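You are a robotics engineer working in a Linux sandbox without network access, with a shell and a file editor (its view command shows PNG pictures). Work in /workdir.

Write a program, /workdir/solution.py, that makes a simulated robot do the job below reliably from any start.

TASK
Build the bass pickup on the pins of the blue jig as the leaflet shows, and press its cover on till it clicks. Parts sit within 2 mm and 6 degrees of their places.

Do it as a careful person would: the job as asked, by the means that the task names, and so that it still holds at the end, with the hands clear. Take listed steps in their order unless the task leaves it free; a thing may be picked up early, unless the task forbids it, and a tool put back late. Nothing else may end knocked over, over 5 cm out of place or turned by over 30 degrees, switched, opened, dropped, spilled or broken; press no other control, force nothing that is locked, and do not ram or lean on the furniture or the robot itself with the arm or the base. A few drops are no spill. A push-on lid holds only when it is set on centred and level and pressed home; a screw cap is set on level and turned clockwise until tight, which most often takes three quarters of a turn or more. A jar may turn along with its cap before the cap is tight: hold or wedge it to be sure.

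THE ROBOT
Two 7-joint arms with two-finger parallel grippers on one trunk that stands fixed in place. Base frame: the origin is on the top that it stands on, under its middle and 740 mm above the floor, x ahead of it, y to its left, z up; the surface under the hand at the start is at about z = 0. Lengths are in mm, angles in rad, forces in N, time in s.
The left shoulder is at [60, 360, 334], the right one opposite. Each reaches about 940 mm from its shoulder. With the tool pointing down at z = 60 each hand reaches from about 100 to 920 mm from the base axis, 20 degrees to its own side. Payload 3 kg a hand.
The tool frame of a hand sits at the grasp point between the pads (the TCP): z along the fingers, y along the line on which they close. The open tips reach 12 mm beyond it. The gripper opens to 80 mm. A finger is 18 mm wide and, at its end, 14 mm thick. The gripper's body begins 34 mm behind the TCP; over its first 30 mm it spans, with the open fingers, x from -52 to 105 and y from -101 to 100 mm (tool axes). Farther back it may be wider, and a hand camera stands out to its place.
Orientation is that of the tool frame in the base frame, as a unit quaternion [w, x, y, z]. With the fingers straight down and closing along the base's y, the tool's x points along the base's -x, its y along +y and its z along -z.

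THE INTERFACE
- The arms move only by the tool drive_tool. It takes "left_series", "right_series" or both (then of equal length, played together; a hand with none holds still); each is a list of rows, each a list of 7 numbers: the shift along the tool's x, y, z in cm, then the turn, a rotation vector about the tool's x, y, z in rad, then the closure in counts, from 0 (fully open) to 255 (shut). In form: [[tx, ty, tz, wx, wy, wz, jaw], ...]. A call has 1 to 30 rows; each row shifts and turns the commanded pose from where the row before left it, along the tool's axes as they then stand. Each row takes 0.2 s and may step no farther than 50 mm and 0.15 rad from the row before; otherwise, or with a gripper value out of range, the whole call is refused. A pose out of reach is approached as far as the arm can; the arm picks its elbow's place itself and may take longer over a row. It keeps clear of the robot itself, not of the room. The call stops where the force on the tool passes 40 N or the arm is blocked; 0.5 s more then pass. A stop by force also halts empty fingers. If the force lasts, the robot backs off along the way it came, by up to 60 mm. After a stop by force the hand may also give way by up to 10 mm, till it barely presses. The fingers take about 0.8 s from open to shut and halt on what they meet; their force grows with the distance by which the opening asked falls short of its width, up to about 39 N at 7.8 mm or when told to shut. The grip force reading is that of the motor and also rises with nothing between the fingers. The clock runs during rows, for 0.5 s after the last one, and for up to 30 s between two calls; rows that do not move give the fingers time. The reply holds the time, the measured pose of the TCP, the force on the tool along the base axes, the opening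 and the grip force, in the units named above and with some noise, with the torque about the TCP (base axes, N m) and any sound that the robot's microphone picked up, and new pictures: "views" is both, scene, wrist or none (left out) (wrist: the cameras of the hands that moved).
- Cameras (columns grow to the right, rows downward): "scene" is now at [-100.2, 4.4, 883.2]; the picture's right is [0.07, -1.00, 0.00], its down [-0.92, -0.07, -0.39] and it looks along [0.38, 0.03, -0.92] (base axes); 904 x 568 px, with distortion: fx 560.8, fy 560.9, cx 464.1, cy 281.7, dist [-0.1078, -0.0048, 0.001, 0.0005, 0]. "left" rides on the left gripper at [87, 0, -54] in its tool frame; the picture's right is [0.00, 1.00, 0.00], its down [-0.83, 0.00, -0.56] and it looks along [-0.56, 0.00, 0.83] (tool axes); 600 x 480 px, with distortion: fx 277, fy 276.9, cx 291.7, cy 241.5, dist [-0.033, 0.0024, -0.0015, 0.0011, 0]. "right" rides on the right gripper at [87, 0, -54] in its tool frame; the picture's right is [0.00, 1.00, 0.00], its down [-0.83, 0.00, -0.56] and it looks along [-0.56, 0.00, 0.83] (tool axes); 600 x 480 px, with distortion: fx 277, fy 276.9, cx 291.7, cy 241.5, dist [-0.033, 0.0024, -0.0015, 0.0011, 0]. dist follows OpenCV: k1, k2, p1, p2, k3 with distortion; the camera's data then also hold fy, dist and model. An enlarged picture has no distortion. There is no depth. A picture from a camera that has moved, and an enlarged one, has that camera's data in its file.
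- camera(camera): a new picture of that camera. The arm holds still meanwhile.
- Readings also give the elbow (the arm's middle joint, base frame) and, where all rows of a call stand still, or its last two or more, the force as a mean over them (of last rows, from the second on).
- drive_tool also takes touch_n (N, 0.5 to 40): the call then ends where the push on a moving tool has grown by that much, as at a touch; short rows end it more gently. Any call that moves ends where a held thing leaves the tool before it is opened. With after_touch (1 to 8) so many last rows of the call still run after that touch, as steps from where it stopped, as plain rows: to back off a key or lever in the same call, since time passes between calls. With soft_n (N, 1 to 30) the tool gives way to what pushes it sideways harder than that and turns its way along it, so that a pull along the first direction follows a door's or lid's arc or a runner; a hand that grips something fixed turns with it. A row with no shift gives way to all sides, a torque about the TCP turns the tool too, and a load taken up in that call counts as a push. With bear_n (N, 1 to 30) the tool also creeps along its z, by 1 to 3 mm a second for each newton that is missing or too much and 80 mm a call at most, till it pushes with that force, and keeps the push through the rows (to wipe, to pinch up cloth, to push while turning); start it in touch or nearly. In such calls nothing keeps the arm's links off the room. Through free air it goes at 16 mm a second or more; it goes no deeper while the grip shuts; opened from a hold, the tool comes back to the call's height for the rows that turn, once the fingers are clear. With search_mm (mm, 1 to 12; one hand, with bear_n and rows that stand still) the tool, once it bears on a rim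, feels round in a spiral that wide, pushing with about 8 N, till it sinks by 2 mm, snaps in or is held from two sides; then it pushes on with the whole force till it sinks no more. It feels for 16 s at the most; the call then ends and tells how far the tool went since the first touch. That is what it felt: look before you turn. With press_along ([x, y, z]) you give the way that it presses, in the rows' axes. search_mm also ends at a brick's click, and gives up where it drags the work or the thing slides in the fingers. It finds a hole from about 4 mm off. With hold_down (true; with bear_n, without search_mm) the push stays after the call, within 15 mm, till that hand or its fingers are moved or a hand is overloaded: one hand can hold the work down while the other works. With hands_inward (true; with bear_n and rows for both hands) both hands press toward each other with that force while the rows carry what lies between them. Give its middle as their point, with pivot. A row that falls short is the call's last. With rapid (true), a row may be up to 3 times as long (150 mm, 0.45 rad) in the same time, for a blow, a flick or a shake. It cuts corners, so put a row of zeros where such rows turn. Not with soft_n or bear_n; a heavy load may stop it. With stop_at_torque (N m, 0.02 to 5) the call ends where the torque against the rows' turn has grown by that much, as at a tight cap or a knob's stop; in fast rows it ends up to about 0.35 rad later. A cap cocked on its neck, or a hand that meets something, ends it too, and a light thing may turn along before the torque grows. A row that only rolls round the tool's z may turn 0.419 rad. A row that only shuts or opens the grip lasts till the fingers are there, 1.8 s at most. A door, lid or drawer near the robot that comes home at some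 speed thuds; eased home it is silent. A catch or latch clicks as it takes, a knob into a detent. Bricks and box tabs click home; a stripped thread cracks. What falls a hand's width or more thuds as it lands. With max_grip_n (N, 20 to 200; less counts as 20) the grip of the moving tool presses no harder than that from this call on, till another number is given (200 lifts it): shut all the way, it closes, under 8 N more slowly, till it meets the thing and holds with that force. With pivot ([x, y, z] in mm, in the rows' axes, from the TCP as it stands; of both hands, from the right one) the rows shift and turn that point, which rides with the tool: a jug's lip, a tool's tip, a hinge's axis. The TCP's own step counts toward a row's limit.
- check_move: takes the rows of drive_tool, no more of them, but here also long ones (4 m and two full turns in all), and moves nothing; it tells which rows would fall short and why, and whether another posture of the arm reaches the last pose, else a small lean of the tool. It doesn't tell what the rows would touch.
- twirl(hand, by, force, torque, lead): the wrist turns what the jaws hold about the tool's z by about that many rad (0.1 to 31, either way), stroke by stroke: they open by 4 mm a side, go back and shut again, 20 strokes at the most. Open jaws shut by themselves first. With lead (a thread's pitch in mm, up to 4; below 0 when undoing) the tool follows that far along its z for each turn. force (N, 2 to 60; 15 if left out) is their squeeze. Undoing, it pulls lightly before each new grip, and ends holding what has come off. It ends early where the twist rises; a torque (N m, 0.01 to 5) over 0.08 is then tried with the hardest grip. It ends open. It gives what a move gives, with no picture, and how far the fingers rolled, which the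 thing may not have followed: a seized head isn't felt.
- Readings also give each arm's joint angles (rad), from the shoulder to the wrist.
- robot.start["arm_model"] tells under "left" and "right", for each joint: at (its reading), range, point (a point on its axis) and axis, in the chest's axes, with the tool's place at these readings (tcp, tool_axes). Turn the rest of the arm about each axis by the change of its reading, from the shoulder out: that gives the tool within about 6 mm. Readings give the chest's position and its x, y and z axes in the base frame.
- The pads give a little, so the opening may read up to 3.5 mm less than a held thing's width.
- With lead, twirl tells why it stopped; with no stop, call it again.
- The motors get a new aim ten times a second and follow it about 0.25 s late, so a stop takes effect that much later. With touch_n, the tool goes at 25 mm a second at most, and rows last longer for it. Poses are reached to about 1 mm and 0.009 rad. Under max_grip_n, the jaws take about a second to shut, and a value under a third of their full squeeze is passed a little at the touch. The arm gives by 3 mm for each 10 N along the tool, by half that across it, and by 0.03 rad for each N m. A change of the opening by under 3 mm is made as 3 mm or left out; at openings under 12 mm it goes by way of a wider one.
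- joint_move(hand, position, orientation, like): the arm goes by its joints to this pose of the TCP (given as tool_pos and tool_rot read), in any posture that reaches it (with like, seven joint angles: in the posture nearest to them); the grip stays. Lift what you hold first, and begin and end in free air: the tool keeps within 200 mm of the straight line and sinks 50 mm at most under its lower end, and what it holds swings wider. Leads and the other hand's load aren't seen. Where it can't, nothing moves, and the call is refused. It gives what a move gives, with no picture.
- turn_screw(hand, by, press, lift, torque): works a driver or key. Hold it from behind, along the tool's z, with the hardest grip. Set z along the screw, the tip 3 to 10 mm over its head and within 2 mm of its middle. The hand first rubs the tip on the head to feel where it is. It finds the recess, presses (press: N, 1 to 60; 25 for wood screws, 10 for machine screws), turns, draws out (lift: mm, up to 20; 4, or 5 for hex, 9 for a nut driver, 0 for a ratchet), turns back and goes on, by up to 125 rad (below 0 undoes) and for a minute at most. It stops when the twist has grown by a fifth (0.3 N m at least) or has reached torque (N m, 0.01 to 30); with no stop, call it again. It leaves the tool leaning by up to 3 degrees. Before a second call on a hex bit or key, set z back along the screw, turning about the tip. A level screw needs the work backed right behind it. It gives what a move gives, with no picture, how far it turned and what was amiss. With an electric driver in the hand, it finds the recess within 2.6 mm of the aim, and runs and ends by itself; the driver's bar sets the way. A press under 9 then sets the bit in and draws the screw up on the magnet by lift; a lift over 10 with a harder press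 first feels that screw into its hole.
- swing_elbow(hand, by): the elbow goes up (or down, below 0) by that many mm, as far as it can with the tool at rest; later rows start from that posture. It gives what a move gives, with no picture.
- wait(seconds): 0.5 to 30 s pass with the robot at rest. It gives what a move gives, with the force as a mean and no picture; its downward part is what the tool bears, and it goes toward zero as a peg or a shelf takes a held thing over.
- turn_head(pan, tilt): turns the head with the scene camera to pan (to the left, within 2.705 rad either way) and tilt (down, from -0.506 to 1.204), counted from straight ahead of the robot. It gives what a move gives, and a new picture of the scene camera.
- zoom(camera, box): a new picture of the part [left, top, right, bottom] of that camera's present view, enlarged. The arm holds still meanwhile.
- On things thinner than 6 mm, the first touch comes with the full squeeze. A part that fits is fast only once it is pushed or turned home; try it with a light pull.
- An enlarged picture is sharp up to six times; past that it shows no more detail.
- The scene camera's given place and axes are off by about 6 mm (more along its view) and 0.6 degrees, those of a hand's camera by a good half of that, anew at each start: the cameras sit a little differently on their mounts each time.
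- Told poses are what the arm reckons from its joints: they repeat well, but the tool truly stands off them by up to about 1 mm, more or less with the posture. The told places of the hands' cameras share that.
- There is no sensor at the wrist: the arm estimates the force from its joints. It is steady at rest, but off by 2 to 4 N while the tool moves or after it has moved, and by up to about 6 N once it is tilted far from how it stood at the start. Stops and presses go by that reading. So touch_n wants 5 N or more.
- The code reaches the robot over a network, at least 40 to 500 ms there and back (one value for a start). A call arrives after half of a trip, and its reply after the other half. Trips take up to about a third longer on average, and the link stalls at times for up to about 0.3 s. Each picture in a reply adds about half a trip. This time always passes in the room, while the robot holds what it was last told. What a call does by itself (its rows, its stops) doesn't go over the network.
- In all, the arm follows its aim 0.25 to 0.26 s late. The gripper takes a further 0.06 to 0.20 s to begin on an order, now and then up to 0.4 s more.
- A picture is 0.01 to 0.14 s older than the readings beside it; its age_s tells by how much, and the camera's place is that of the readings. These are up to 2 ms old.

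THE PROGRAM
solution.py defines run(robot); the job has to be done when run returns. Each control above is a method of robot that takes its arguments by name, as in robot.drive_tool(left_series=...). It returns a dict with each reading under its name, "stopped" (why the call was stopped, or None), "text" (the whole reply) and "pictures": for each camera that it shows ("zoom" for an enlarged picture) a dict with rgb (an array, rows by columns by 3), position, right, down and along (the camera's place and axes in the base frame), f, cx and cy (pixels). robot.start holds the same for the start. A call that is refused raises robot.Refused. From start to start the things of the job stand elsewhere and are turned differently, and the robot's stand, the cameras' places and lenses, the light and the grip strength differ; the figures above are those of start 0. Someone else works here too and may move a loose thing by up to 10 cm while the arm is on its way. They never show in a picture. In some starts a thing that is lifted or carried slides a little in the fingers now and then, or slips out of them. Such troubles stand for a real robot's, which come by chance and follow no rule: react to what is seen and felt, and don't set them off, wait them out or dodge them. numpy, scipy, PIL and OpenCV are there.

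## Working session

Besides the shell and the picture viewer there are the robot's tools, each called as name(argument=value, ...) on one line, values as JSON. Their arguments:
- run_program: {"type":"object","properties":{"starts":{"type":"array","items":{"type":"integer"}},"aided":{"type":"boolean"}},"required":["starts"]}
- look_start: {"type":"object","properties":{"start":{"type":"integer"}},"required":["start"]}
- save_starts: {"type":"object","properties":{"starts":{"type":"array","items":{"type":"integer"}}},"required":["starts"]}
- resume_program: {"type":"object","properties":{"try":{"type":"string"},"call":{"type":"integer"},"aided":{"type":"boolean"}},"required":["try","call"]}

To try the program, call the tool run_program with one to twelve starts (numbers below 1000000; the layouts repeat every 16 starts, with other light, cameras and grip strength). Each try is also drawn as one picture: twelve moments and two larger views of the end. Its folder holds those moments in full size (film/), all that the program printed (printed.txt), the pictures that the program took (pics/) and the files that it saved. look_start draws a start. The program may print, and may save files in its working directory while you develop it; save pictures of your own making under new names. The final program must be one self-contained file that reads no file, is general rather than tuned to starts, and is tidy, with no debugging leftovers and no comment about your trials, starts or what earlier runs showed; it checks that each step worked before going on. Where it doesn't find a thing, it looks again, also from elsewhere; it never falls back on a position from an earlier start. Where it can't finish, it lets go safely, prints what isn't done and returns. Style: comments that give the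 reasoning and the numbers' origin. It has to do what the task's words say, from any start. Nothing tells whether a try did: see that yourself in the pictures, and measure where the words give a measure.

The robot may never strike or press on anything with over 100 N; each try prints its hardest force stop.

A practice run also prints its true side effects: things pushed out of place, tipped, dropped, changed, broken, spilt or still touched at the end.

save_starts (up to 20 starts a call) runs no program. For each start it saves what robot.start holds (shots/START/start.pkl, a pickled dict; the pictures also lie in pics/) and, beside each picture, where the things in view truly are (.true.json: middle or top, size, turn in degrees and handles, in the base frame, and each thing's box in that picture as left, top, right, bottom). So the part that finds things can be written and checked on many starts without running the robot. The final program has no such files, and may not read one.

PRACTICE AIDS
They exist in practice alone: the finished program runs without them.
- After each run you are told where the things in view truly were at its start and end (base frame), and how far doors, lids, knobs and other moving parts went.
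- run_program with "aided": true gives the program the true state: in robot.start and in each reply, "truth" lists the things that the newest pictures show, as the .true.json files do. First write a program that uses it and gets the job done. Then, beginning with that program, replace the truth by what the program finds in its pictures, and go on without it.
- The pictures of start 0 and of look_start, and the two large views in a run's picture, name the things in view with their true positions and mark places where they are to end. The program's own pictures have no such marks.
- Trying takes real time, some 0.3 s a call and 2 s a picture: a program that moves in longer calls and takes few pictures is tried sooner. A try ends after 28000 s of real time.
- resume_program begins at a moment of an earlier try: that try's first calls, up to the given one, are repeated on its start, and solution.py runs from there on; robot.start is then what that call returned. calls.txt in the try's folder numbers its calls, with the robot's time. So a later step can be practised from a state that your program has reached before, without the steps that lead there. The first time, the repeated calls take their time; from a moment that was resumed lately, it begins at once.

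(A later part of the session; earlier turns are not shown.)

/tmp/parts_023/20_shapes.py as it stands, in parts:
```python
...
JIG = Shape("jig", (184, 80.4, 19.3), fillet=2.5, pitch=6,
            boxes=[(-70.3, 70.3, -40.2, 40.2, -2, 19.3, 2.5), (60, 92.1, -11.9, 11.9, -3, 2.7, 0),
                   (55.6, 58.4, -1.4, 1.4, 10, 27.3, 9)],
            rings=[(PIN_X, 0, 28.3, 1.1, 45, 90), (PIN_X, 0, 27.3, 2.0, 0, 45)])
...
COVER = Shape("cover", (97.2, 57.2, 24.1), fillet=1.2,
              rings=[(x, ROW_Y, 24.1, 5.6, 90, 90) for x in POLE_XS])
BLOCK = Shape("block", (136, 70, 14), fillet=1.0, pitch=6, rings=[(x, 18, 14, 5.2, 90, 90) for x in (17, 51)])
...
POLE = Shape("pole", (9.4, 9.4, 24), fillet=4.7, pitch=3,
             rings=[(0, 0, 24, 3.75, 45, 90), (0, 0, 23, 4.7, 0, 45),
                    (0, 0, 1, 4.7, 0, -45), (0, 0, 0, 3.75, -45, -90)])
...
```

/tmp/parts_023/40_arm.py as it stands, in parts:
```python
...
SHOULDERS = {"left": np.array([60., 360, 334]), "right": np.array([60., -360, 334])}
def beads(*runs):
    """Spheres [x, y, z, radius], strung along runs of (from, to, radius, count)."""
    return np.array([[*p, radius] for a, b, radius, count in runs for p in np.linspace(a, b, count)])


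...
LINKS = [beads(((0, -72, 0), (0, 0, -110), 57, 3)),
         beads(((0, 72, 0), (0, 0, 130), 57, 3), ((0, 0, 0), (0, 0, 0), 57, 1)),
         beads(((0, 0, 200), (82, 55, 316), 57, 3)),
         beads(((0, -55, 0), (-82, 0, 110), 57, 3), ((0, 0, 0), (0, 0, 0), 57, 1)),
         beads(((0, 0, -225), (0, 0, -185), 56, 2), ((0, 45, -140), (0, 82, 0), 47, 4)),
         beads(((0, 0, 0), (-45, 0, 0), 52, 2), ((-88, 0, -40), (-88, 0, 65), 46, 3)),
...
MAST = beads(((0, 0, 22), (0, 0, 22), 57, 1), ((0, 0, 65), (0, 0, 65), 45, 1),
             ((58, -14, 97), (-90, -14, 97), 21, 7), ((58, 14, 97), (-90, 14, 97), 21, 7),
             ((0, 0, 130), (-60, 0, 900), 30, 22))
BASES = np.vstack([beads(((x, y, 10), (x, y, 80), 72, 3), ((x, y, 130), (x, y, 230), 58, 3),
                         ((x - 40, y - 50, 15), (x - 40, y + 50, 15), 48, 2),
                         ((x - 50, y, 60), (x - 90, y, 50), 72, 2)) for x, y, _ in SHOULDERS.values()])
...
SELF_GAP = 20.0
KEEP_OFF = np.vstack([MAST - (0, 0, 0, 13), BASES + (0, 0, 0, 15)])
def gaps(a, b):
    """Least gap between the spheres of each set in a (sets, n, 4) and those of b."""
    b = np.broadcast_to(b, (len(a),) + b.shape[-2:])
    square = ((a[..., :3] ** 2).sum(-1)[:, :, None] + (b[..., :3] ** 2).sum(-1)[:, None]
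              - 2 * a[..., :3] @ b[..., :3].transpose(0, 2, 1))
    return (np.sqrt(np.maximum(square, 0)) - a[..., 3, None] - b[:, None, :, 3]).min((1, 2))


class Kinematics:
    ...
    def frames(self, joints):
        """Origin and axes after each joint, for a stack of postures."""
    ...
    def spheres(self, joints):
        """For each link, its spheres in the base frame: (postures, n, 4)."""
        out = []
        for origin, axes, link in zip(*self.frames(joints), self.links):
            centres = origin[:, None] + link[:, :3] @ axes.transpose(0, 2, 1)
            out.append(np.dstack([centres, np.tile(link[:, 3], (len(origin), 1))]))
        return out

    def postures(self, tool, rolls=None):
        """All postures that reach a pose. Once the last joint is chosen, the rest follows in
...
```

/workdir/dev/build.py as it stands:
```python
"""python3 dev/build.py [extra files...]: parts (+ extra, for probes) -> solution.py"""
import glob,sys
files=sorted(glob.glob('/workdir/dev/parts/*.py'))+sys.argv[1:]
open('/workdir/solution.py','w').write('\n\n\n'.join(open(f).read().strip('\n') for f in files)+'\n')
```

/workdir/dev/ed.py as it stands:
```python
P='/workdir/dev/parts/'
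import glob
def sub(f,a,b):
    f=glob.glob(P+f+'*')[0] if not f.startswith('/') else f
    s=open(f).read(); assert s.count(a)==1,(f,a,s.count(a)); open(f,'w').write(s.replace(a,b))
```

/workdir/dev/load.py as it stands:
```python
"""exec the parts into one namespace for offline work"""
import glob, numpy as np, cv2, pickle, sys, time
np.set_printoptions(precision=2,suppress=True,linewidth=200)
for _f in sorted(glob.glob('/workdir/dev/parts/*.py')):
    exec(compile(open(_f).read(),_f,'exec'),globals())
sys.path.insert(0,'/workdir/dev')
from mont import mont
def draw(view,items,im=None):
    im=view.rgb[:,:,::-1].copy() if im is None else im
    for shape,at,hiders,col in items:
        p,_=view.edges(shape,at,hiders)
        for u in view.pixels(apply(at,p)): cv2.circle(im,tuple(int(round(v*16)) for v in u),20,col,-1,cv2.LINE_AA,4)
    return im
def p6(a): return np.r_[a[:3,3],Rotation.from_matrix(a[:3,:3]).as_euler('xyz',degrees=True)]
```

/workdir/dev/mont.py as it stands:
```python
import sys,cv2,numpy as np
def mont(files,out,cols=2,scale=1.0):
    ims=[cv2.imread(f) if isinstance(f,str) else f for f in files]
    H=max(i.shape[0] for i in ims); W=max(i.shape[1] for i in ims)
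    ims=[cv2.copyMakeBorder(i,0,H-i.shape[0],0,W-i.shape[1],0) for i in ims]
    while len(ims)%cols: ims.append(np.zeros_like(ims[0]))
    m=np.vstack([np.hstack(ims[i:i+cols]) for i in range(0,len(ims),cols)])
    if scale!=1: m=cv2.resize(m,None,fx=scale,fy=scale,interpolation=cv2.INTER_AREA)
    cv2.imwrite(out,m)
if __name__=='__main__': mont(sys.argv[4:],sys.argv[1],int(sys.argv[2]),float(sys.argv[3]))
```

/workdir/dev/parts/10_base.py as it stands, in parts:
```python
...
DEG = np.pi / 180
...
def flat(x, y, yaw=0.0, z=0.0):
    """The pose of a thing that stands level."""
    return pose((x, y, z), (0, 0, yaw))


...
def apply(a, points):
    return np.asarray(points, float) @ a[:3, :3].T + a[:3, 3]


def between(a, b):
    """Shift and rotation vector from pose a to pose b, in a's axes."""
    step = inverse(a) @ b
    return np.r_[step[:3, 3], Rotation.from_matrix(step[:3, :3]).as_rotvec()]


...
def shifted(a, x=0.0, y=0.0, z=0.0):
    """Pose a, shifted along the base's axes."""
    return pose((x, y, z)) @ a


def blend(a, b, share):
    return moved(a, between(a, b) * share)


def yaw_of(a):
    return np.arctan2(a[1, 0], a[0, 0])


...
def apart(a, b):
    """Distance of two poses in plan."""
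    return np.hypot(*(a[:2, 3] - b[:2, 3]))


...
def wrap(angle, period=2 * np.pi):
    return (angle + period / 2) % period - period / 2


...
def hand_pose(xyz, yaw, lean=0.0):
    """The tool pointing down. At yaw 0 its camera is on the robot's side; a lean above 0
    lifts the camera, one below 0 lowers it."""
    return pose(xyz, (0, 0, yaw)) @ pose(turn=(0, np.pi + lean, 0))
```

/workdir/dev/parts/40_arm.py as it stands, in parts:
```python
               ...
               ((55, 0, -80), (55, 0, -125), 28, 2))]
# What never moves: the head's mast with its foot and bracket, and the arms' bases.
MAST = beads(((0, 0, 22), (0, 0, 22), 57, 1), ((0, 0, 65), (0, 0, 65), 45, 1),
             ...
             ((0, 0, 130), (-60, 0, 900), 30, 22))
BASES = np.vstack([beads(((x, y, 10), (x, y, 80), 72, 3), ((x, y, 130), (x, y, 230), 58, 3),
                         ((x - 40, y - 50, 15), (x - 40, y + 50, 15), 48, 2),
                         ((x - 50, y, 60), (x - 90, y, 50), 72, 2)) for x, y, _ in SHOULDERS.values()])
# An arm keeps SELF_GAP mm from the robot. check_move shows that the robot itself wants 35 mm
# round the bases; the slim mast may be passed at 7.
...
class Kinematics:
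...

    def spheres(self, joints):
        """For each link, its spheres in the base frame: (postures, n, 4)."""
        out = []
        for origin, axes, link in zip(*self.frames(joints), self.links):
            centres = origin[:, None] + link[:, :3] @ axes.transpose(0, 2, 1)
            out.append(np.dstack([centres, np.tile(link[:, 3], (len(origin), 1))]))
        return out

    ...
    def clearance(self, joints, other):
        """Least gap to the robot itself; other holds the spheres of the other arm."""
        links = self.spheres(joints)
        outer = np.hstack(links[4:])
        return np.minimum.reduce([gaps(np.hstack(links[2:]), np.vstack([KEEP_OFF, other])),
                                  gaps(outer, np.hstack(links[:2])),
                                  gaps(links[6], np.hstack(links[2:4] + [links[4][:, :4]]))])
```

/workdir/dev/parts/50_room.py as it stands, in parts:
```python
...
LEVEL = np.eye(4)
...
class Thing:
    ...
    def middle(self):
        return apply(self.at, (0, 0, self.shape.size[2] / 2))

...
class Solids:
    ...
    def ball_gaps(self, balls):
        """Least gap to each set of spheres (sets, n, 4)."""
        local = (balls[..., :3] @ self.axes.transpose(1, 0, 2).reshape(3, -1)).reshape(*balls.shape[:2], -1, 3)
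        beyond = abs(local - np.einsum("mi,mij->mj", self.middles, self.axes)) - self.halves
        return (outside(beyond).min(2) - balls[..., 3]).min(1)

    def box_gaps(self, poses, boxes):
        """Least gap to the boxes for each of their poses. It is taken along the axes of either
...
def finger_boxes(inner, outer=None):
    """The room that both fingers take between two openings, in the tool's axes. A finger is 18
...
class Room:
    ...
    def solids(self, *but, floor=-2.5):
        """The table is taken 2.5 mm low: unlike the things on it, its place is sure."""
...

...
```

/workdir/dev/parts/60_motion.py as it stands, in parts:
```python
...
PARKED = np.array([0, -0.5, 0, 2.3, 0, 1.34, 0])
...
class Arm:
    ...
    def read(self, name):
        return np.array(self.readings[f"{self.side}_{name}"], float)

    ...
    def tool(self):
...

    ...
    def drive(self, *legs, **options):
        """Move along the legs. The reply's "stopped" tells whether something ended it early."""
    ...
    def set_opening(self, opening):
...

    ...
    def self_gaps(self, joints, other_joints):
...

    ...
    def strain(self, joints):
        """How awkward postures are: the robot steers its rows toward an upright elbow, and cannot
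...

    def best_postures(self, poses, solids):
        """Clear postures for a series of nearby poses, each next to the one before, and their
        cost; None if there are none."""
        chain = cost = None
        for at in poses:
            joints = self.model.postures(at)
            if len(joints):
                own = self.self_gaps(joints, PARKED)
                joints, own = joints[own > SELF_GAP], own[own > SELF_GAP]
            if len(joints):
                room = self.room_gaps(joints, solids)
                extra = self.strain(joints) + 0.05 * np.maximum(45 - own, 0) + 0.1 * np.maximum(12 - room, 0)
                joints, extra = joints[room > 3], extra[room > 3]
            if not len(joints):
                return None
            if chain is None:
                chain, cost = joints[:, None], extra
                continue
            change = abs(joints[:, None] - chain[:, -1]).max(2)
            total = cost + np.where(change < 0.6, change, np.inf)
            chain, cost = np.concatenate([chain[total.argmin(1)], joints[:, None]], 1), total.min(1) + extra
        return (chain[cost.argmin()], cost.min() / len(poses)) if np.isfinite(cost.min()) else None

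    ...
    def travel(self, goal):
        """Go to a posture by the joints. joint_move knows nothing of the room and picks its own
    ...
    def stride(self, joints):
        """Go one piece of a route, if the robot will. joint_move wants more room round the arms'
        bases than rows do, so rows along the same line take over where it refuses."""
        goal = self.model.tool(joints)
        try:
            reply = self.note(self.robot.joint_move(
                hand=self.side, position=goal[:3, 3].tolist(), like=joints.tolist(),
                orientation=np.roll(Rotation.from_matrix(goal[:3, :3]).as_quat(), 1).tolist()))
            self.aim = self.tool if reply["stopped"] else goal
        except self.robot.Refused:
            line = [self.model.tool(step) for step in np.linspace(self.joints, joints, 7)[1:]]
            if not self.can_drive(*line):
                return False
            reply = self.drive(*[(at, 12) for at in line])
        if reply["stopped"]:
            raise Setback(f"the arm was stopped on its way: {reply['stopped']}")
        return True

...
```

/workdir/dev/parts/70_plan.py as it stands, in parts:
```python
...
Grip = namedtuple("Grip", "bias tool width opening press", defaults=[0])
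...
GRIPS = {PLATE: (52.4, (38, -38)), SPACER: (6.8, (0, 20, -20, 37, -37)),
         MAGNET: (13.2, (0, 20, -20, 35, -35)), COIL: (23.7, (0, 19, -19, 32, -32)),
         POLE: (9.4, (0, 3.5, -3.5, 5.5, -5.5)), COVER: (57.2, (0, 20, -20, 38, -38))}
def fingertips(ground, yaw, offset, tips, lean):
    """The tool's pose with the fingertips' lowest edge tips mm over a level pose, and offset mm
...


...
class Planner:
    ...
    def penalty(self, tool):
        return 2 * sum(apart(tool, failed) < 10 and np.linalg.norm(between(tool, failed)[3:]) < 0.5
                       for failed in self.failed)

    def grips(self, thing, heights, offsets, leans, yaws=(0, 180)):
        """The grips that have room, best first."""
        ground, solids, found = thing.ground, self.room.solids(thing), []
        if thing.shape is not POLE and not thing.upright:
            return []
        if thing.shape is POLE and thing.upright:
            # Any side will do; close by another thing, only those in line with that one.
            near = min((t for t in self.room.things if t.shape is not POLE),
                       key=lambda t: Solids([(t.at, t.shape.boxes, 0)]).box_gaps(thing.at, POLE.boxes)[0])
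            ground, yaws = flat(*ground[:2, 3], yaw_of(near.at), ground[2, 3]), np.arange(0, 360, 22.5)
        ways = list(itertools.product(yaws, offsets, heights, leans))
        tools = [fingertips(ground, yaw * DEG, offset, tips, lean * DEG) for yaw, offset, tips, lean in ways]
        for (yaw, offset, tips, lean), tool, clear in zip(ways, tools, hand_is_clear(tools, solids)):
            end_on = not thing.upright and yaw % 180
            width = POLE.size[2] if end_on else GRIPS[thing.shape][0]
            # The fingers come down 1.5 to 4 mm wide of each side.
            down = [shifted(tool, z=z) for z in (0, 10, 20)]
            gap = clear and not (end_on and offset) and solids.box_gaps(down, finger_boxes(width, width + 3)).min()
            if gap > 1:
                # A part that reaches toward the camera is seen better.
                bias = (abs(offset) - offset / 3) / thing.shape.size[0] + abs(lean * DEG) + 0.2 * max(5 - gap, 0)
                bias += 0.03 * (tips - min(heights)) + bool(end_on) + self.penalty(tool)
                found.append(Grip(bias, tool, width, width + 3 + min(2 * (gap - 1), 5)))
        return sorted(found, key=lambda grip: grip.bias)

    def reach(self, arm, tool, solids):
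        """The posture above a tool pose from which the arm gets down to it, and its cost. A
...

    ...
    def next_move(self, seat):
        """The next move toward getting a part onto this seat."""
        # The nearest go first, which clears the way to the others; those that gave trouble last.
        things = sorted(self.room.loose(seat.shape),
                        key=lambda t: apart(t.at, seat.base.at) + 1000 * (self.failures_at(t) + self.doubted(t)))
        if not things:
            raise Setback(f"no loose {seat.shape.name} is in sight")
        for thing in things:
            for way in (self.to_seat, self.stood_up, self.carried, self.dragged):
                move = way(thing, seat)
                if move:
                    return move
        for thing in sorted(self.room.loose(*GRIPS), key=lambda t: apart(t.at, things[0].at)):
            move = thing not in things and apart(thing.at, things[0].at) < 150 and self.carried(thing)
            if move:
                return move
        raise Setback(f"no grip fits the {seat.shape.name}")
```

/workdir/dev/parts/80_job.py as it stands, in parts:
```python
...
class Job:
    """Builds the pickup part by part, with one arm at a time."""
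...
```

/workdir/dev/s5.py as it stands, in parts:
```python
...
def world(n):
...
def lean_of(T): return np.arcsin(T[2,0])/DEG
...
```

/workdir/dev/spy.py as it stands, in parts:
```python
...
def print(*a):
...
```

```bash
cd /workdir && cat > /tmp/e.py <<'E'
exec(open('/workdir/dev/ed.py').read())
sub('40','''((x, y, 130), (x, y, 230), 58, 3)''','''((x, y, 120), (x, y, 230), 63, 4)''')
sub('60','''extra = self.strain(joints) + 0.05 * np.maximum(45 - own, 0) + 0.1 * np.maximum(12 - room, 0)''','''extra = self.strain(joints) + np.interp(own, (20, 28, 45), (2.5, 0.8, 0)) + 0.1 * np.maximum(12 - room, 0)''')
sub('70','''            ground, yaws = flat(*ground[:2, 3], yaw_of(near.at), ground[2, 3]), np.arange(0, 360, 22.5)
''','''            away = min(ground[:2, 3] - COLUMNS, key=np.linalg.norm)
            line = np.arctan2(*away[::-1]) if np.linalg.norm(away) < 135 else yaw_of(near.at)
            ground, yaws = flat(*ground[:2, 3], line, ground[2, 3]), np.arange(0, 360, 22.5)
''')
sub('70','close by another thing, only those in line with that one.','close by another thing or the robot, only those in line with that.')
sub('40','''# An arm keeps SELF_GAP''','''COLUMNS = np.array([(0, 0)] + [shoulder[:2] for shoulder in SHOULDERS.values()])
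# An arm keeps SELF_GAP''')
E
python3 /tmp/e.py; cat > dev/s6.py <<'E'
__name__='x'
exec(open('/workdir/dev/s5.py').read())
def show(n,xy,remove=(),top=5):
    room,arms,P=world(n)
    near=lambda xy:min(room.things,key=lambda t:np.hypot(*(t.middle[:2]-xy)))
    for r in remove: room.things.remove(near(r))
    th=near(xy)
    heights = [3.5] if th.shape is not POLE else [8, 12, 16] if th.upright else [1.5]
    G=P.grips(th, heights, GRIPS[th.shape][1], (0, 15, -15, 30, -28, 45, 55, 60),(0, 180) if th.upright else (0, 90, 180, 270))
    S=room.solids(th); print(n,th.shape.name,th.middle.round(),len(G))
    for a in arms:
        R=[]
        for g in G[:300]:
            q,c=P.reach(a,g.tool,S)
            if q is not None: R.append((c+g.bias,g,q))
        R.sort(key=lambda r:r[0])
        for c,g,q in R[:top]: print('  ',a.side,'%.1f'%c,'lean %.0f yaw %.0f'%(lean_of(g.tool),wrap(yaw_of(g.tool)+np.pi)/DEG),g.tool[:3,3].round(),'w',g.width,q,'own %.0f'%a.self_gaps(q[None],PARKED)[0])
if len(sys.argv)==1:
    show(29,(55,-94)); show(29,(40,-114),[(55,-94)]); show(16,(78,-246),top=2); show(22,(149,-413),[(159,-475)],top=2)
E
python3 dev/s6.py
```

```text
29 magnet [ 55. -94.   4.] 12
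   left 3.2 lean 15 yaw 104 [  63. -128.   17.] w 13.2 [ 1.22  0.41  0.18  2.44 -1.17  0.1  -1.92] own 28
   left 4.6 lean -15 yaw 104 [ 55. -94.  17.] w 13.2 [ 0.2   1.24  1.37  2.26 -1.19  1.35 -2.14] own 26
   left 4.6 lean -0 yaw 104 [  63. -128.   16.] w 13.2 [ 0.18  1.33  1.32  2.29 -1.55  1.23 -2.03] own 25
   right 4.6 lean -28 yaw 104 [ 50. -75.  18.] w 13.2 [ 1.74 -0.14 -0.05  2.9   2.7   0.12 -2.81] own 46
   right 4.9 lean -28 yaw 104 [ 55. -95.  18.] w 13.2 [ 1.65 -0.19  0.06  2.97  2.66  0.13 -2.76] own 52
   right 5.9 lean 15 yaw 104 [  63. -128.   17.] w 13.2 [ 0.29 -0.72  1.76  2.95  1.2   0.82 -0.99] own 28
   right 6.5 lean -0 yaw 104 [ 55. -94.  16.] w 13.2 [-2.71  1.18 -1.32  2.96  1.75  1.14 -1.19] own 23
   right 6.5 lean -15 yaw 104 [ 55. -94.  17.] w 13.2 [ 0.04  0.14  1.19  2.85 -2.42 -0.02  1.82] own 30
29 pole [  40. -114.    5.] 5
   right 8.3 lean -0 yaw 106 [  40. -114.   14.] w 24.0 [ 2.14  0.3  -0.72  2.74 -2.28 -0.26  1.89] own 40
16 pole [  78. -246.   12.] 36
   left 3.5 lean 60 yaw 36 [  84. -242.   30.] w 9.4 [0.22 1.3  1.1  2.2  0.03 0.12 1.43] own 28
   left 3.6 lean 60 yaw 36 [  87. -240.   30.] w 9.4 [0.22 1.29 1.1  2.2  0.04 0.13 1.42] own 31
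   right 3.8 lean 60 yaw 36 [  84. -242.   30.] w 9.4 [0.7  0.19 0.25 2.92 0.28 1.07 0.06] own 28
   right 3.8 lean 60 yaw 36 [  87. -240.   30.] w 9.4 [0.72 0.19 0.22 2.91 0.28 1.08 0.06] own 31
22 pole [ 149. -413.   12.] 14
   left 5.2 lean 60 yaw 14 [ 161. -410.   30.] w 9.4 [1.13 1.31 0.2  0.83 0.88 1.32 1.08] own 21
   right 3.9 lean 60 yaw -31 [ 160. -420.   26.] w 9.4 [-0.54  0.22  0.    2.87  0.    1.1   0.  ] own 26
   right 4.0 lean 60 yaw -31 [ 160. -420.   30.] w 9.4 [-0.54  0.2   0.    2.87  0.    1.11  0.  ] own 26
```

```bash
cd /workdir && for f in runs/024*/spy.txt; do echo $f $(grep -c REFUSED $f) $(grep -c "check right\|check left" $f); done; cat > dev/p_self2.py <<'E'
def run(robot):
    import pickle,re
    job=Job(robot); R,L=job.arms
    job.room.fixtures = [(LEVEL, np.array([[(450, -900, 0), (900, 900, 270)]]), 0)]
    for a in job.arms:
        a.drive((shifted(a.aim, z=max(0, 350 - a.aim[2, 3])), 40)); a.travel(PARKED)
    out=[]; rng=np.random.default_rng(1)
    def rows(at,ps,jaw):
        o=[]
        for p in ps:
            d=between(at,p); o.append([*(d[:3]/10).tolist(),*d[3:].tolist(),jaw]); at=p
        return o
    def go(arm,Ts):
        for T in Ts:
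            f=arm.best_postures([T],job.room.solids())
            if f:
                try: arm.other.travel(PARKED); arm.travel(f[0][0]); return True
                except Setback: pass
        print('no',T[:3,3]); return False
    c=np.array((60,-360.))
    def probe(arm,ang,yaw,lean,z,jaw):
        u=np.array([np.cos(ang*DEG),np.sin(ang*DEG)]); T=lambda d:hand_pose((*(c+u*d),z),yaw*DEG,lean*DEG)
        ds=np.arange(260,70,-2.); balls=np.array([np.c_[apply(T(d),LINKS[6][:,:3]),LINKS[6][:,3]] for d in ds])
        d0=ds[np.argmax(gaps(balls,BASES)<35)]+40
        ps=[T(d) for d in d0-2.5*np.arange(29)]
        t=robot.check_move(**{arm.side+'_series':rows(arm.aim,[T(d0+25)]+ps,jaw)})['text']
        out.append((arm.side,ps,arm.width,jaw,t,arm.joints))
    for arm,ang,y0,l0 in ((R,50,50,50),(R,0,0,50),(R,-40,-40,50),(L,60,60,45),(L,60,-120,-15),(L,45,-60,0),(L,45,135,0)):
        u=np.array([np.cos(ang*DEG),np.sin(ang*DEG)])
        if not go(arm,[hand_pose((*(c+u*d),120),y0*DEG,l0*DEG) for d in (190,210,240,270)]): continue
        ways=[(ang+rng.uniform(-25,32),y0+rng.uniform(-60,60),rng.uniform(38,68) if l0>0 else rng.uniform(-35,20),rng.choice([20,30,70,130])) for _ in range(36)]
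        arm.set_opening(80)
        for w in ways: probe(arm,*w,0)
        arm.set_opening(15)
        for w in ways[:8]: probe(arm,*w,207)
    pickle.dump(out,open('out.pkl','wb'))
E
python3 dev/build.py dev/p_self2.py; cp runs/026_start6/out.pkl /tmp/out26.pkl
```

```text
runs/024_start13/spy.txt 0 0
runs/024_start3/spy.txt 0 0
runs/024_start32/spy.txt 56 56
runs/024_start34/spy.txt 0 0
runs/024_start38/spy.txt 67 63
runs/024_start5/spy.txt 0 0
```

run_program(starts=[6], aided=true)

```text
start 6: the program ran to its end; ended at 139 s after 296 calls; force stops 0; side effects: none; picture: runs/027_start6/film.png
truly, at the start (base frame, mm): brass baseplate middle [384.0, -269.0, 7.0], turned 97.0 degrees; ceramic bar magnet middle [159.0, -475.0, 4.0], turned 180.0 degrees; maple spacer middle [338.0, -562.0, 4.0], turned -81.0 degrees; wound coil middle [246.0, -198.0, 7.0], turned 74.0 degrees; maple spacer middle [405.0, -602.0, 4.0], turned -120.0 degrees; wound coil middle [460.0, -435.0, 7.0], turned -6.0 degrees; steel pole piece middle [217.0, -733.0, 12.0], turned 131.0 degrees; steel pole piece middle [462.0, -392.0, 12.0], turned -20.0 degrees; steel pole piece middle [491.0, -522.0, 12.0], turned -156.0 degrees; steel pole piece middle [216.0, -697.0, 12.0], turned 124.0 degrees; steel pole piece middle [149.0, -413.0, 12.0], turned -144.0 degrees; steel pole piece middle [539.0, -664.0, 12.0], turned 141.0 degrees; steel pole piece middle [282.0, -398.0, 12.0], turned -158.0 degrees; steel pole piece middle [239.0, -434.0, 12.0], turned -170.0 degrees; cream pickup cover middle [476.0, -203.0, 12.0], turned -91.0 degrees; ukulele neck leaflet middle [627.0, 48.0, 133.0], turned -90.0 degrees
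truly, at the end (base frame, mm): brass baseplate middle [384.0, -269.0, 7.0], turned 97.0 degrees; maple spacer middle [338.0, -562.0, 4.0], turned -81.0 degrees; maple spacer middle [405.0, -602.0, 4.0], turned -120.0 degrees; wound coil middle [460.0, -435.0, 7.0], turned -6.0 degrees; steel pole piece middle [462.0, -392.0, 12.0], turned -20.0 degrees; steel pole piece middle [491.0, -522.0, 12.0], turned -156.0 degrees; steel pole piece middle [539.0, -664.0, 12.0], turned 141.0 degrees; steel pole piece middle [282.0, -398.0, 12.0], turned -158.0 degrees; cream pickup cover middle [476.0, -203.0, 12.0], turned -91.0 degrees; bass pickup leaflet middle [625.0, -403.0, 133.0], turned -88.0 degrees; pole block middle [252.0, -592.0, 7.0], turned -90.0 degrees
no [ 330. -360.  120.]
```

```bash
cd /workdir && cat > dev/a_self3.py <<'E'
exec(open('/workdir/dev/load.py').read())
import re,collections
from scipy.optimize import least_squares
out=pickle.load(open('/workdir/runs/027_start6/out.pkl','rb'))
B=[]; why=collections.Counter(); pairs=collections.defaultdict(list)
for side,ps,w,jaw,t,q in out:
    m=re.search(r'fall short: rows? (\d+)',t); y=re.search(r'\(row \d+: ([^;]*)',t)
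    k=int(m.group(1))-2 if m else None
    why[(y.group(1)[:25] if y else 'none'),k is not None and k<=0]+=1
    if m and 'body' in y.group(1) and k>0:
        B.append((side,blend(ps[k-1],ps[k],.5),w)); pairs[ps[0].tobytes()].append(k)
print(why); print('open vs shut',[v for v in pairs.values() if len(v)>1])
for side,ang,yaw,lean,z,y,t in pickle.load(open('/tmp/out26.pkl','rb')):
    m=re.search(r'fall short: rows? (\d+)',t)
    if m and 'body' in t and int(m.group(1))>2:
        d=144-2*(int(m.group(1))-2)+1; B.append((side,hand_pose((60+d*np.cos(ang*DEG),-360+d*np.sin(ang*DEG),z),y,lean*DEG),80))
B=[b for b in B if b[2]>50]
T=np.array([b[1] for b in B]); own=np.array([b[0]=='right' for b in B])
def mine(T,L=None,K=None):
    L=LINKS[6] if L is None else L
    return gaps(np.array([np.c_[apply(t,L[:,:3]),L[:,3]] for t in T]),KEEP_OFF[len(MAST):] if K is None else K)
g=mine(T); print(len(T),'my gap at the boundary',np.percentile(g,[0,10,50,90,100]))
pickle.dump((T,own),open('/tmp/bd.pkl','wb'))
def model(p,full=False):
    cx,cy,R1,zl,R0,x0, bx,by,bz,br, kx,kz,kr, fy,fz,fr=p
    H=beads(((bx,-by,bz),(bx,by,bz),br,9),((kx,0,kz),(kx,0,kz),kr,1),((0,-fy,fz),(0,fy,fz),fr,2))
    K=beads(((cx,cy,100),(cx,cy,330),R1,24),((cx+x0,cy,zl),(cx+x0,cy,zl),R0,1))
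    if full:
        b=np.array([np.c_[apply(t,H[:,:3]),H[:,3]] for t in T]); D=np.linalg.norm(b[:,:,None,:3]-K[:,:3],axis=3)-b[:,:,None,3]-K[:,3]
        return collections.Counter((int(np.clip(i//len(K)-8,0,2)),i%len(K)==len(K)-1) for i in D.reshape(len(T),-1).argmin(1))
    return mine(T,H,K)
best=None; rng=np.random.default_rng(0)
p0=np.array([60,-360,92,50,105,0, 0,76,-62,30, 86,-62,24, 54,0,8.])
for i in range(12):
    r=least_squares(lambda p:np.r_[model(p),(p-p0)*.02],p0+rng.normal(size=16)*8*(i>0),loss='soft_l1',f_scale=1.5)
    if best is None or r.cost<best.cost: best=r
print(best.x.round(0),np.percentile(model(best.x),[0,5,25,50,75,95,100]),model(best.x,1))
E
python3 dev/a_self3.py
```

```text
Counter({('the arm would meet the ro', False): 201, ('the arm would meet the ot', False): 33, ('none', False): 14, ('the arm would meet the ro', True): 9, ('the arm would meet the ot', True): 5, ('joint 2, 4 at its end (1 ', False): 1, ('joint 5 at its end (1 is ', True): 1})
open vs shut [[10, 19], [15, 12], [8, 10], [17, 17], [13, 12], [9, 8], [24, 23], [22, 22], [10, 11], [12, 13], [24, 20], [21, 21], [20, 20], [20, 20], [13, 14], [16, 16], [16, 16], [18, 18], [17, 17], [17, 17], [15, 15], [13, 17], [17, 17], [14, 14], [16, 16], [11, 11], [14, 14], [12, 12], [14, 14], [18, 18], [18, 18], [23, 23], [18, 18], [19, 19], [16, 16], [18, 18], [18, 18]]
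231 my gap at the boundary [-6.29 11.37 19.42 36.95 55.73]
[  66. -354.  100.   67.  103.   -3.    2.   52.  -69.   43.   82.  -69.   18.   48.    4.    6.] [-23.67 -12.9   -1.9    0.11   1.86   5.42  10.42] Counter({(2, np.True_): 78, (1, np.False_): 47, (0, np.False_): 47, (0, np.True_): 42, (2, np.False_): 17})
```

```bash
cd /workdir && cat > dev/a_self4.py <<'E'
exec(open('/workdir/dev/load.py').read())
import re,collections
from scipy.optimize import least_squares
T,own=pickle.load(open('/tmp/bd.pkl','rb'))
def balls(H): return np.dstack([np.einsum('nij,kj->nki',T[:,:3,:3],H[:,:3])+T[:,None,:3,3],np.tile(H[:,3],(len(T),1))])
ang=np.degrees(np.arctan2(T[:,1,3]+360,T[:,0,3]-60)); lean=np.degrees(np.arcsin(T[:,2,0])); yaw=np.degrees(wrap(np.array([yaw_of(t) for t in T])+np.pi-ang*DEG)); d=np.hypot(T[:,1,3]+360,T[:,0,3]-60)
g=gaps(balls(LINKS[6]),KEEP_OFF[len(MAST):])
def model(p,full=False):
    R1,R0,xa,xb,zl,yl, bx,by,bz,br, kx,kz,kr, fy,fz,fr,fy2,fz2,fr2,wz,wr=p
    H=beads(((bx,-by,bz),(bx,by,bz),br,9),((kx,0,kz),(kx,0,kz),kr,1),((0,-fy,fz),(0,fy,fz),fr,2),((0,-fy2,fz2),(0,fy2,fz2),fr2,2),((0,0,wz),(0,0,wz),wr,1))
    K=beads(((60,-360,140),(60,-360,330),R1,20),((60+xa,-360+yl,zl),(60+xb,-360+yl,zl),R0,6))
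    b=balls(H)
    if full:
        D=(np.linalg.norm(b[:,:,None,:3]-K[:,:3],axis=3)-b[:,:,None,3]-K[:,3]).reshape(len(T),-1).argmin(1)
        return D//len(K),D%len(K)>=20
    return gaps(b,K)
best=None; rng=np.random.default_rng(0)
p0=np.array([92,105,0,-60,60,0, 0,60,-66,40, 86,-62,24, 50,0,10,58,-25,12,-130,55.])
for i in range(25):
    r=least_squares(lambda p:np.r_[model(p),(p-p0)*.02],p0+rng.normal(size=len(p0))*10*(i>0),loss='soft_l1',f_scale=1.5)
    if best is None or r.cost<best.cost: best=r
r=model(best.x); print(best.x.round(0),np.percentile(r,[0,5,25,50,75,95,100])); h,k=model(best.x,1)
for i in np.argsort(-abs(r))[:12]: print('R' if own[i] else 'L','ang %.0f yaw %.0f lean %.0f z %.0f d %.0f'%(ang[i],yaw[i],lean[i],T[i,2,3],d[i]),'res %.0f'%r[i],h[i],k[i])
print('worst of mine')
for i in np.argsort(-g)[:8]: print('R' if own[i] else 'L','ang %.0f yaw %.0f lean %.0f z %.0f d %.0f'%(ang[i],yaw[i],lean[i],T[i,2,3],d[i]),'mine %.0f res %.0f'%(g[i],r[i]),h[i],k[i])
out=pickle.load(open('/workdir/runs/027_start6/out.pkl','rb'))
print(collections.Counter(re.sub(r'[-\d.]+','#',o[4].split(';',2)[-1])[:150] for o in out))
E
python3 dev/a_self4.py
```

```text
[  99.   92.    7. -102.   61.    6.    1.   77.  -60.   31.   77.  -74.   32.   60.    8.    7.   47.   15.    6.  -65.   59.] [-20.73  -7.6   -1.93   0.08   1.74   4.49  13.84]
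R ang 39 yaw -18 lean 40 z 130 d 120 res -21 9 False
L ang 81 yaw -180 lean -28 z 110 d 107 res -20 14 False
L ang 51 yaw -116 lean -20 z 130 d 156 res -20 0 False
R ang 46 yaw -2 lean 49 z 70 d 109 res -16 9 False
R ang -13 yaw -5 lean 53 z 70 d 103 res -14 9 False
L ang 64 yaw 40 lean -19 z 20 d 206 res 14 9 True
R ang 66 yaw -11 lean 46 z 130 d 117 res -12 9 False
R ang -42 yaw -22 lean 63 z 130 d 115 res -11 12 False
L ang 36 yaw -28 lean 67 z 20 d 108 res -10 12 True
L ang 39 yaw -19 lean 46 z 130 d 120 res -9 9 False
R ang 61 yaw 25 lean 67 z 20 d 105 res -9 13 True
L ang 44 yaw -133 lean -18 z 130 d 144 res -9 0 False
worst of mine
L ang 81 yaw -22 lean 75 z 26 d 125 mine 56 res 3 12 True
R ang 59 yaw -38 lean 63 z 70 d 142 mine 54 res 1 12 True
R ang 81 yaw -22 lean 75 z 26 d 123 mine 54 res 1 12 True
R ang 29 yaw 38 lean 64 z 30 d 140 mine 51 res 4 11 True
R ang -31 yaw 22 lean 75 z 26 d 119 mine 50 res 0 13 True
R ang 40 yaw 42 lean 59 z 130 d 145 mine 50 res 3 11 False
L ang 59 yaw -45 lean 67 z 70 d 147 mine 49 res -2 10 True
L ang 66 yaw -40 lean 61 z 30 d 141 mine 49 res 4 10 True
Counter({' no clear posture reaches the last pose from here)': 156, ' no clear posture reaches the last pose from here; it does with the tool turned by [#, #, #] rad about the base axes)': 94, 'every row is in reach': 14})
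```

```bash
cd /workdir && cat > /tmp/e.py <<'E'
exec(open('/workdir/dev/ed.py').read())
sub('40','''# What never moves:''','''OPEN_TIPS = beads(((0, -58, 6), (0, 58, 6), 5, 2))
# What never moves:''')
sub('40','''        links = self.spheres(joints)
        outer = np.hstack(links[4:])
        return np.minimum.reduce([gaps(np.hstack(links[2:]), np.vstack([KEEP_OFF, other])),
                                  gaps(outer, np.hstack(links[:2])),
''','''        links = self.spheres(joints, OPEN_TIPS)
        return np.minimum.reduce([gaps(np.hstack(links[2:]), np.vstack([KEEP_OFF, other])),
                                  gaps(np.hstack(links[4:]), np.hstack(links[:2])),
''')
sub('40','''    def spheres(self, joints):
        """For each link, its spheres in the base frame: (postures, n, 4)."""
        out = []
        for origin, axes, link in zip(*self.frames(joints), self.links):
''','''    def spheres(self, joints, *on_hand):
        """For each link, its spheres in the base frame: (postures, n, 4)."""
        out = []
        for origin, axes, link in zip(*self.frames(joints), self.links[:6] + [np.vstack([self.links[6], *on_hand])]):
''')
sub('60','''joint_move wants more room round the arms'
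        bases than rows do, so rows along the same line take over where it refuses."""''','''Right beside the robot joint_move may
        refuse what rows along the same line can do."""''')
sub('70','''        return 2 * sum(apart(tool, failed) < 10 and np.linalg.norm(between(tool, failed)[3:]) < 0.5
                       for failed in self.failed)
''','''        """A cost that steers away from failed poses: it halves within 6 mm or 0.3 rad of one."""
        return sum(2.5 / (1 + (apart(tool, failed) / 6) ** 2 + (between(tool, failed)[3:] ** 2).sum() / 0.3 ** 2)
                   for failed in self.failed if apart(tool, failed) < 40)
''')
sub('70','''        for thing in things:
            for way in (self.to_seat, self.stood_up, self.carried, self.dragged):
                move = way(thing, seat)
                if move:
                    return move
''','''        for thing in things:
            # An easy move costs 1 or 2. A dear one is weighed against the ways that take longer.
            moves = []
            for detour, way in enumerate((self.to_seat, self.stood_up, self.carried, self.dragged)):
                move = all(cost > 3 + detour for cost, _ in moves) and way(thing, seat)
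                if move:
                    moves.append((move.cost + detour, move))
            if moves:
                return min(moves, key=lambda priced: priced[0])[1]
''')
s=open('/workdir/dev/s6.py').read()
s=s.replace("    th=near(xy)\n","    th=near(xy)\n    if bare: room.things=[t for t in room.things if t is th or t.shape in (JIG,BLOCK,COVER)]\n").replace("top=5):","top=5,bare=0):").replace("[(55,-94)])","bare=1)").replace("top=2","top=2,bare=1")
open('/workdir/dev/s6.py','w').write(s)
E
python3 /tmp/e.py; python3 dev/s6.py
```

```text
29 magnet [ 55. -94.   4.] 12
   left 3.2 lean 15 yaw 104 [  63. -128.   17.] w 13.2 [ 1.22  0.41  0.18  2.44 -1.17  0.1  -1.92] own 28
   left 4.6 lean -15 yaw 104 [ 55. -94.  17.] w 13.2 [ 0.2   1.24  1.37  2.26 -1.19  1.35 -2.14] own 26
   left 4.6 lean -0 yaw 104 [  63. -128.   16.] w 13.2 [ 0.18  1.33  1.32  2.29 -1.55  1.23 -2.03] own 25
   right 4.6 lean -28 yaw 104 [ 50. -75.  18.] w 13.2 [ 1.74 -0.14 -0.05  2.9   2.7   0.12 -2.81] own 46
   right 4.9 lean -28 yaw 104 [ 55. -95.  18.] w 13.2 [ 1.65 -0.19  0.06  2.97  2.66  0.13 -2.76] own 52
   right 5.9 lean 15 yaw 104 [  63. -128.   17.] w 13.2 [ 0.29 -0.72  1.76  2.95  1.2   0.82 -0.99] own 28
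   right 6.5 lean -0 yaw 104 [ 55. -94.  16.] w 13.2 [-2.71  1.18 -1.32  2.96  1.75  1.14 -1.19] own 23
   right 6.5 lean -15 yaw 104 [ 55. -94.  17.] w 13.2 [ 0.04  0.14  1.19  2.85 -2.42 -0.02  1.82] own 30
29 pole [  40. -114.    5.] 5
   right 8.3 lean -0 yaw 106 [  40. -114.   14.] w 24.0 [ 2.14  0.3  -0.72  2.74 -2.28 -0.26  1.89] own 40
16 pole [  78. -246.   12.] 93
   left 4.9 lean 55 yaw 59 [  84. -236.   26.] w 9.4 [1.39 0.55 0.06 2.15 2.15 0.63 0.43] own 24
   left 5.0 lean 55 yaw 59 [  84. -236.   22.] w 9.4 [1.41 0.56 0.04 2.15 2.16 0.64 0.43] own 23
   right 4.4 lean 60 yaw 59 [  85. -235.   30.] w 9.4 [ 1.33  0.21 -0.13  2.85  0.19  1.13 -0.01] own 24
   right 4.4 lean 60 yaw 59 [  85. -235.   26.] w 9.4 [ 1.31  0.23 -0.11  2.85  0.19  1.12 -0.01] own 24
22 pole [ 149. -413.   12.] 22
   right 3.7 lean 60 yaw -31 [ 160. -420.   30.] w 9.4 [-0.54  0.2   0.    2.87  0.    1.11  0.  ] own 26
   right 3.9 lean 60 yaw -31 [ 160. -420.   26.] w 9.4 [-0.54  0.22  0.    2.87  0.    1.1   0.  ] own 26
```

```bash
cd /workdir && cat > /tmp/t.py <<'E'
import sys; sys.argv.append('x')
exec(open('/workdir/dev/s6.py').read())
room,arms,P=world(29)
th=min(room.things,key=lambda t:np.hypot(*(t.middle[:2]-(40,-114)))); room.things=[t for t in room.things if t is th or t.shape in (JIG,BLOCK,COVER)]
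print(p6(th.ground)); S=room.solids(th)
for yaw in (0,90,180,270):
  for lean in (-28,-15,0,15,30,45,51,55):
    T=fingertips(th.ground,yaw*DEG,-5.5 if yaw%180==0 else 0,1.5,lean*DEG); b=np.c_[apply(T,LINKS[6][:,:3]),LINKS[6][:,3]][None]
    g=gaps(b,KEEP_OFF)[0]
    if g>0: print(yaw,lean,'room %.0f self %.0f'%(S.ball_gaps(b)[0],g),[(a.side,len(a.model.postures(T)),round(max(a.self_gaps(a.model.postures(T),PARKED),default=0) if len(a.model.postures(T)) else 0),round(P.reach(a,T,S)[1],1)) for a in arms])
E
python3 /tmp/t.py; python3 - <<'E'
import cv2
im=cv2.imread('/workdir/shots/13/pics/000_scene.png'); print(im.shape)
E
ls runs/024_start13/pics | head -30
```

```text
[  40.   -114.      0.      0.      0.     16.46]
0 55 room 3 self 6 [('left', 34, 6, inf), ('right', 33, 6, inf)]
90 -28 room 9 self 21 [('left', 33, 11, inf), ('right', 20, 11, inf)]
90 -15 room 32 self 31 [('left', 31, 21, inf), ('right', 43, 31, inf)]
90 0 room 50 self 34 [('left', 32, 4, inf), ('right', 70, 34, np.float64(7.1))]
90 15 room 47 self 18 [('left', 79, -1, inf), ('right', 43, -1, inf)]
90 30 room 33 self 3 [('left', 53, -46, inf), ('right', 32, -46, inf)]
270 15 room 47 self 6 [('left', 33, 6, inf), ('right', 49, 6, inf)]
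270 30 room 33 self 29 [('left', 33, 4, inf), ('right', 14, 4, inf)]
270 45 room 16 self 36 [('left', 30, -43, inf), ('right', 7, -43, inf)]
270 51 room 8 self 25 [('left', 29, -55, inf), ('right', 23, -55, inf)]
270 55 room 3 self 18 [('left', 29, -64, inf), ('right', 31, -64, inf)]
(568, 904, 3)
000_left.json
000_left.png
000_right.json
000_right.png
000_scene.json
000_scene.png
003_zoom.json
003_zoom.png
004_zoom.json
004_zoom.png
008_zoom.json
008_zoom.png
009_zoom.json
009_zoom.png
010_zoom.json
010_zoom.png
011_zoom.json
011_zoom.png
012_zoom.json
012_zoom.png
013_zoom.json
013_zoom.png
015_zoom.json
015_zoom.png
019_zoom.json
019_zoom.png
020_zoom.json
020_zoom.png
024_zoom.json
024_zoom.png
```

```bash
cd /workdir && cat > /tmp/e.py <<'E'
exec(open('/workdir/dev/ed.py').read())
sub('70','''            end_on = not thing.upright and yaw % 180
            width = POLE.size[2] if end_on else GRIPS[thing.shape][0]
            # The fingers come down 1.5 to 4 mm wide of each side.
            down = [shifted(tool, z=z) for z in (0, 10, 20)]
            gap = clear and not (end_on and offset) and solids.box_gaps(down, finger_boxes(width, width + 3)).min()
''','''            # A lying pole may be taken by its ends, or askew: the closing pads turn it.
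            end_on, askew = not thing.upright and yaw % 180 == 90, not thing.upright and yaw % 90 > 0
            width = POLE.size[2] if end_on else GRIPS[thing.shape][0]
            # The fingers come down 1.5 to 4 mm wide of each side.
            down, span = [shifted(tool, z=z) for z in (0, 10, 20)], width + 3 + 8 * askew
            gap = clear and not (end_on and offset) and solids.box_gaps(down, finger_boxes(width, span)).min()
''')
sub('70','''bool(end_on) + self.penalty(tool)
                found.append(Grip(bias, tool, width, width + 3 + min(2 * (gap - 1), 5)))''','''(end_on or askew) + self.penalty(tool)
                found.append(Grip(bias, tool, width, span + min(2 * (gap - 1), 5)))''')
sub('70','(0, 90, 180, 270))','(0, 22, 90, 158, 180, 202, 270, 338))')
s=open('/workdir/dev/s6.py').read().replace('(0, 90, 180, 270))','(0, 22, 90, 158, 180, 202, 270, 338))').replace("30, -28, 45, 55, 60","30, -28, 45, 51, 55, 60")
open('/workdir/dev/s6.py','w').write(s)
sub('70','30, -28, 45, 55, 60','30, -28, 45, 51, 55, 60')
E
python3 /tmp/e.py; python3 dev/s6.py | sed -n '10,20p'; python3 dev/s5.py 29 16 22 | sed -E 's/ [bsmcp][LR][0-9.]+//g; s/yaw -?[0-9]+ fix.*//' | cut -c1-130; python3 dev/build.py dev/spy.py
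```

```text
29 pole [  40. -114.    5.] 30
   left 5.0 lean 45 yaw -142 [  37. -117.   16.] w 9.4 [ 2.55  0.83 -0.79  2.    0.08  1.15 -0.76] own 26
   left 5.0 lean 45 yaw -142 [  34. -119.   16.] w 9.4 [ 2.55  0.83 -0.78  1.99  0.08  1.15 -0.76] own 28
   left 5.1 lean 55 yaw -6 [  52. -115.   16.] w 9.4 [1.08 0.57 0.23 2.19 0.9  1.06 0.48] own 24
   left 5.2 lean 51 yaw -6 [  51. -115.   16.] w 9.4 [1.28 0.52 0.06 2.2  0.97 1.05 0.46] own 21
   left 5.3 lean 55 yaw -6 [  50. -115.   16.] w 9.4 [1.07 0.57 0.25 2.19 0.89 1.05 0.49] own 22
   right 6.0 lean 55 yaw -6 [  52. -115.   16.] w 9.4 [0.8  0.22 0.3  2.87 1.13 0.92 0.09] own 24
   right 6.2 lean 55 yaw -6 [  50. -115.   16.] w 9.4 [0.71 0.23 0.39 2.88 1.13 0.9  0.1 ] own 22
   right 6.2 lean 51 yaw -6 [  51. -115.   16.] w 9.4 [ 1.21  0.17 -0.04  2.89  1.22  0.92  0.09] own 21
   right 7.1 lean 30 yaw -142 [  35. -118.   16.] w 9.4 [-2.73  0.72 -0.82  2.93  2.01  0.07 -3.03] own 27
   right 7.2 lean 30 yaw -142 [  37. -117.   16.] w 9.4 [-2.73  0.73 -0.82  2.93  2.02  0.08 -3.04] own 26
13 13s 
     <magnet [ 55. -94.]: carry left lean 15 cost 4.0 to [322.  82.] tilt 0 1s> 
     <pole [ 294. -339.] LYING: carry left lean 15 cost 1.6 to [336. 184.] tilt 90 1s> 
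     <pole [  40. -114.] LYING: carry left lean 55 cost 5.7 to [214. 250.] tilt 90 1s> 
     <pole [346. 178.] LYING: carry right lean -0 cost 1.1 to [120. -80.] tilt 90 1s> 
     <pole [130. -86.] LYING: carry left lean 51 cost 3.0 to [298.  82.] tilt 6 0s> 
     <pole [226. 250.] LYING: carry left lean 51 cost 2.7 to [298.  82.] tilt 6 0s> 
0 8s 
     <magnet [ 493. -178.]: DRAG z7 right lean -8 cost 1.6 to [ 438. -182.] tilt 0 0s> 
     <pole [  78. -246.]: carry right lean 60 cost 5.0 to [237.  -9.] tilt 0 1s> 
6 145s 
     <spacer [ 405. -602.]: carry right lean -0 cost 0.8 to [310. -70.] tilt 0 1s> 
     <magnet [ 159. -475.]: carry right lean 45 cost 3.0 to [310. -70.] tilt 0 0s> 
     <coil [ 460. -435.]: carry right lean -0 cost 0.7 to [310. -70.] tilt 0 1s> 
     <coil [ 246. -198.]: carry left lean -0 cost 0.8 to [310.  74.] tilt 0 1s> 
     <coil [310. -70.]: carry right lean -0 cost 0.8 to [310. -70.] tilt 0 1s> 
     <coil [310. -70.]: carry right lean -0 cost 0.8 to [310. -70.] tilt 0 1s> 
     <coil [310. -70.]: carry right lean -0 cost 0.8 to [310. -70.] tilt 0 1s> 
     <coil [310. -70.]: carry right lean -0 cost 0.8 to [310. -70.] tilt 0 2s> 
     <pole [ 282. -398.]: carry left lean -0 cost 4.4 to [310.  74.] tilt 0 3s> 
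     <pole [ 462. -392.]: carry right lean -0 cost 0.7 to [310. -70.] tilt 0 3s> 
     <pole [ 239. -434.]: carry right lean -0 cost 7.5 to [ 262. -118.] tilt 0 2s> 
     <pole [ 491. -522.]: carry right lean -0 cost 0.7 to [262. -22.] tilt 0 3s> 
     <pole [ 149. -413.]: carry right lean 60 cost 4.2 to [214. -70.] tilt 0 1s> 
     <pole [ 262. -118.]: carry left lean -0 cost 0.8 to [262. 122.] tilt 0 4s> 
     <pole [ 539. -664.]: carry right lean 45 cost 2.4 to [ 262. -118.] tilt 0 2s> 
     <pole [ 262. -118.]: carry left lean -0 cost 0.8 to [262. 122.] tilt 0 4s> 
     <pole [ 216. -697.]: carry right lean -0 cost 1.1 to [ 262. -118.] tilt 0 5s> 
     <pole [ 262. -118.]: carry left lean -0 cost 0.8 to [238.  50.] tilt 0 4s> 
     <pole [310. -70.]: carry left lean -0 cost 0.8 to [286.  26.] tilt 0 3s> 
     <pole [ 217. -733.]: carry right lean -0 cost 0.8 to [310. -70.] tilt 0 3s> 
     <pole [214. -70.]: carry left lean -0 cost 0.9 to [310. 170.] tilt 0 4s> 
     <pole [262. -22.]: carry left lean -0 cost 0.8 to [310. 122.] tilt 0 4s> 
     <pole [286.  26.]: carry right lean -0 cost 0.8 to [310. -70.] tilt 0 4s> 
     <pole [310. -70.]: carry left lean -0 cost 0.8 to [310.   2.] tilt 0 4s> 
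     <pole [310.   2.]: carry right lean -0 cost 0.8 to [310. -70.] tilt 0 4s> 
     <pole [310. -70.]: carry left lean -0 cost 0.8 to [310.   2.] tilt 0 4s> 
     <pole [310.  74.]: carry right lean -0 cost 0.8 to [310. -70.] tilt 0 4s> 
     <pole [310. -70.]: carry left lean -0 cost 0.8 to [310.  50.] tilt 0 4s> 
     <pole [310.  50.]: carry right lean -0 cost 0.8 to [310. -70.] tilt 0 4s> 
     <pole [310. -70.]: carry left lean -0 cost 0.8 to [310.  50.] tilt 0 4s> 
     <pole [310.  50.]: carry right lean -0 cost 0.8 to [310. -70.] tilt 0 3s> 
     <pole [310. -70.]: carry left lean -0 cost 0.8 to [310.  50.] tilt 0 4s> 
     <pole [310. 122.]: carry right lean -0 cost 0.8 to [310. -70.] tilt 0 4s> 
     <pole [310. -70.]: carry left lean -0 cost 0.8 to [310.  74.] tilt 0 3s> 
     <pole [310.  74.]: carry right lean -0 cost 0.8 to [310. -70.] tilt 0 3s> 
     <pole [310. -70.]: carry left lean -0 cost 0.8 to [310.  74.] tilt 0 3s> 
     <pole [310.  74.]: carry right lean -0 cost 0.8 to [310. -70.] tilt 0 3s> 
     <pole [310. -70.]: carry left lean -0 cost 0.8 to [310.  74.] tilt 0 3s> 
     <pole [262. 122.]: carry right lean -0 cost 0.8 to [310. -70.] tilt 0 3s> 
     <pole [310. -70.]: carry left lean -0 cost 0.8 to [310.  74.] tilt 0 3s> 
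     <pole [310.  74.]: carry right lean -0 cost 0.8 to [310. -70.] tilt 0 3s> 
     <pole [310. -70.]: carry left lean -0 cost 0.8 to [310.  74.] tilt 0 3s> 
     <pole [310.  74.]: carry right lean -0 cost 0.8 to [310. -70.] tilt 0 3s> 
     <pole [310. -70.]: carry left lean -0 cost 0.8 to [310.  74.] tilt 0 4s> 
     <cover [ 476. -203.]: DRAG z12 right lean -0 cost 2.2 to [ 421. -202.] tilt 0 1s> 
     <cover [ 421. -202.]: carry right lean -0 cost 0.7 to [310. -70.] tilt 0 2s> 
     <cover [310. -70.]: carry left lean -0 cost 0.8 to [310.  74.] tilt 0 2s> 
     <cover [310.  74.]: carry right lean -0 cost 0.8 to [310. -70.] tilt 0 2s> 
     <cover [310. -70.]: carry left lean -0 cost 0.8 to [310.  74.] tilt 0 2s> 
     <cover [310.  74.]: carry right lean -0 cost 0.8 to [310. -70.] tilt 0 2s> 
```

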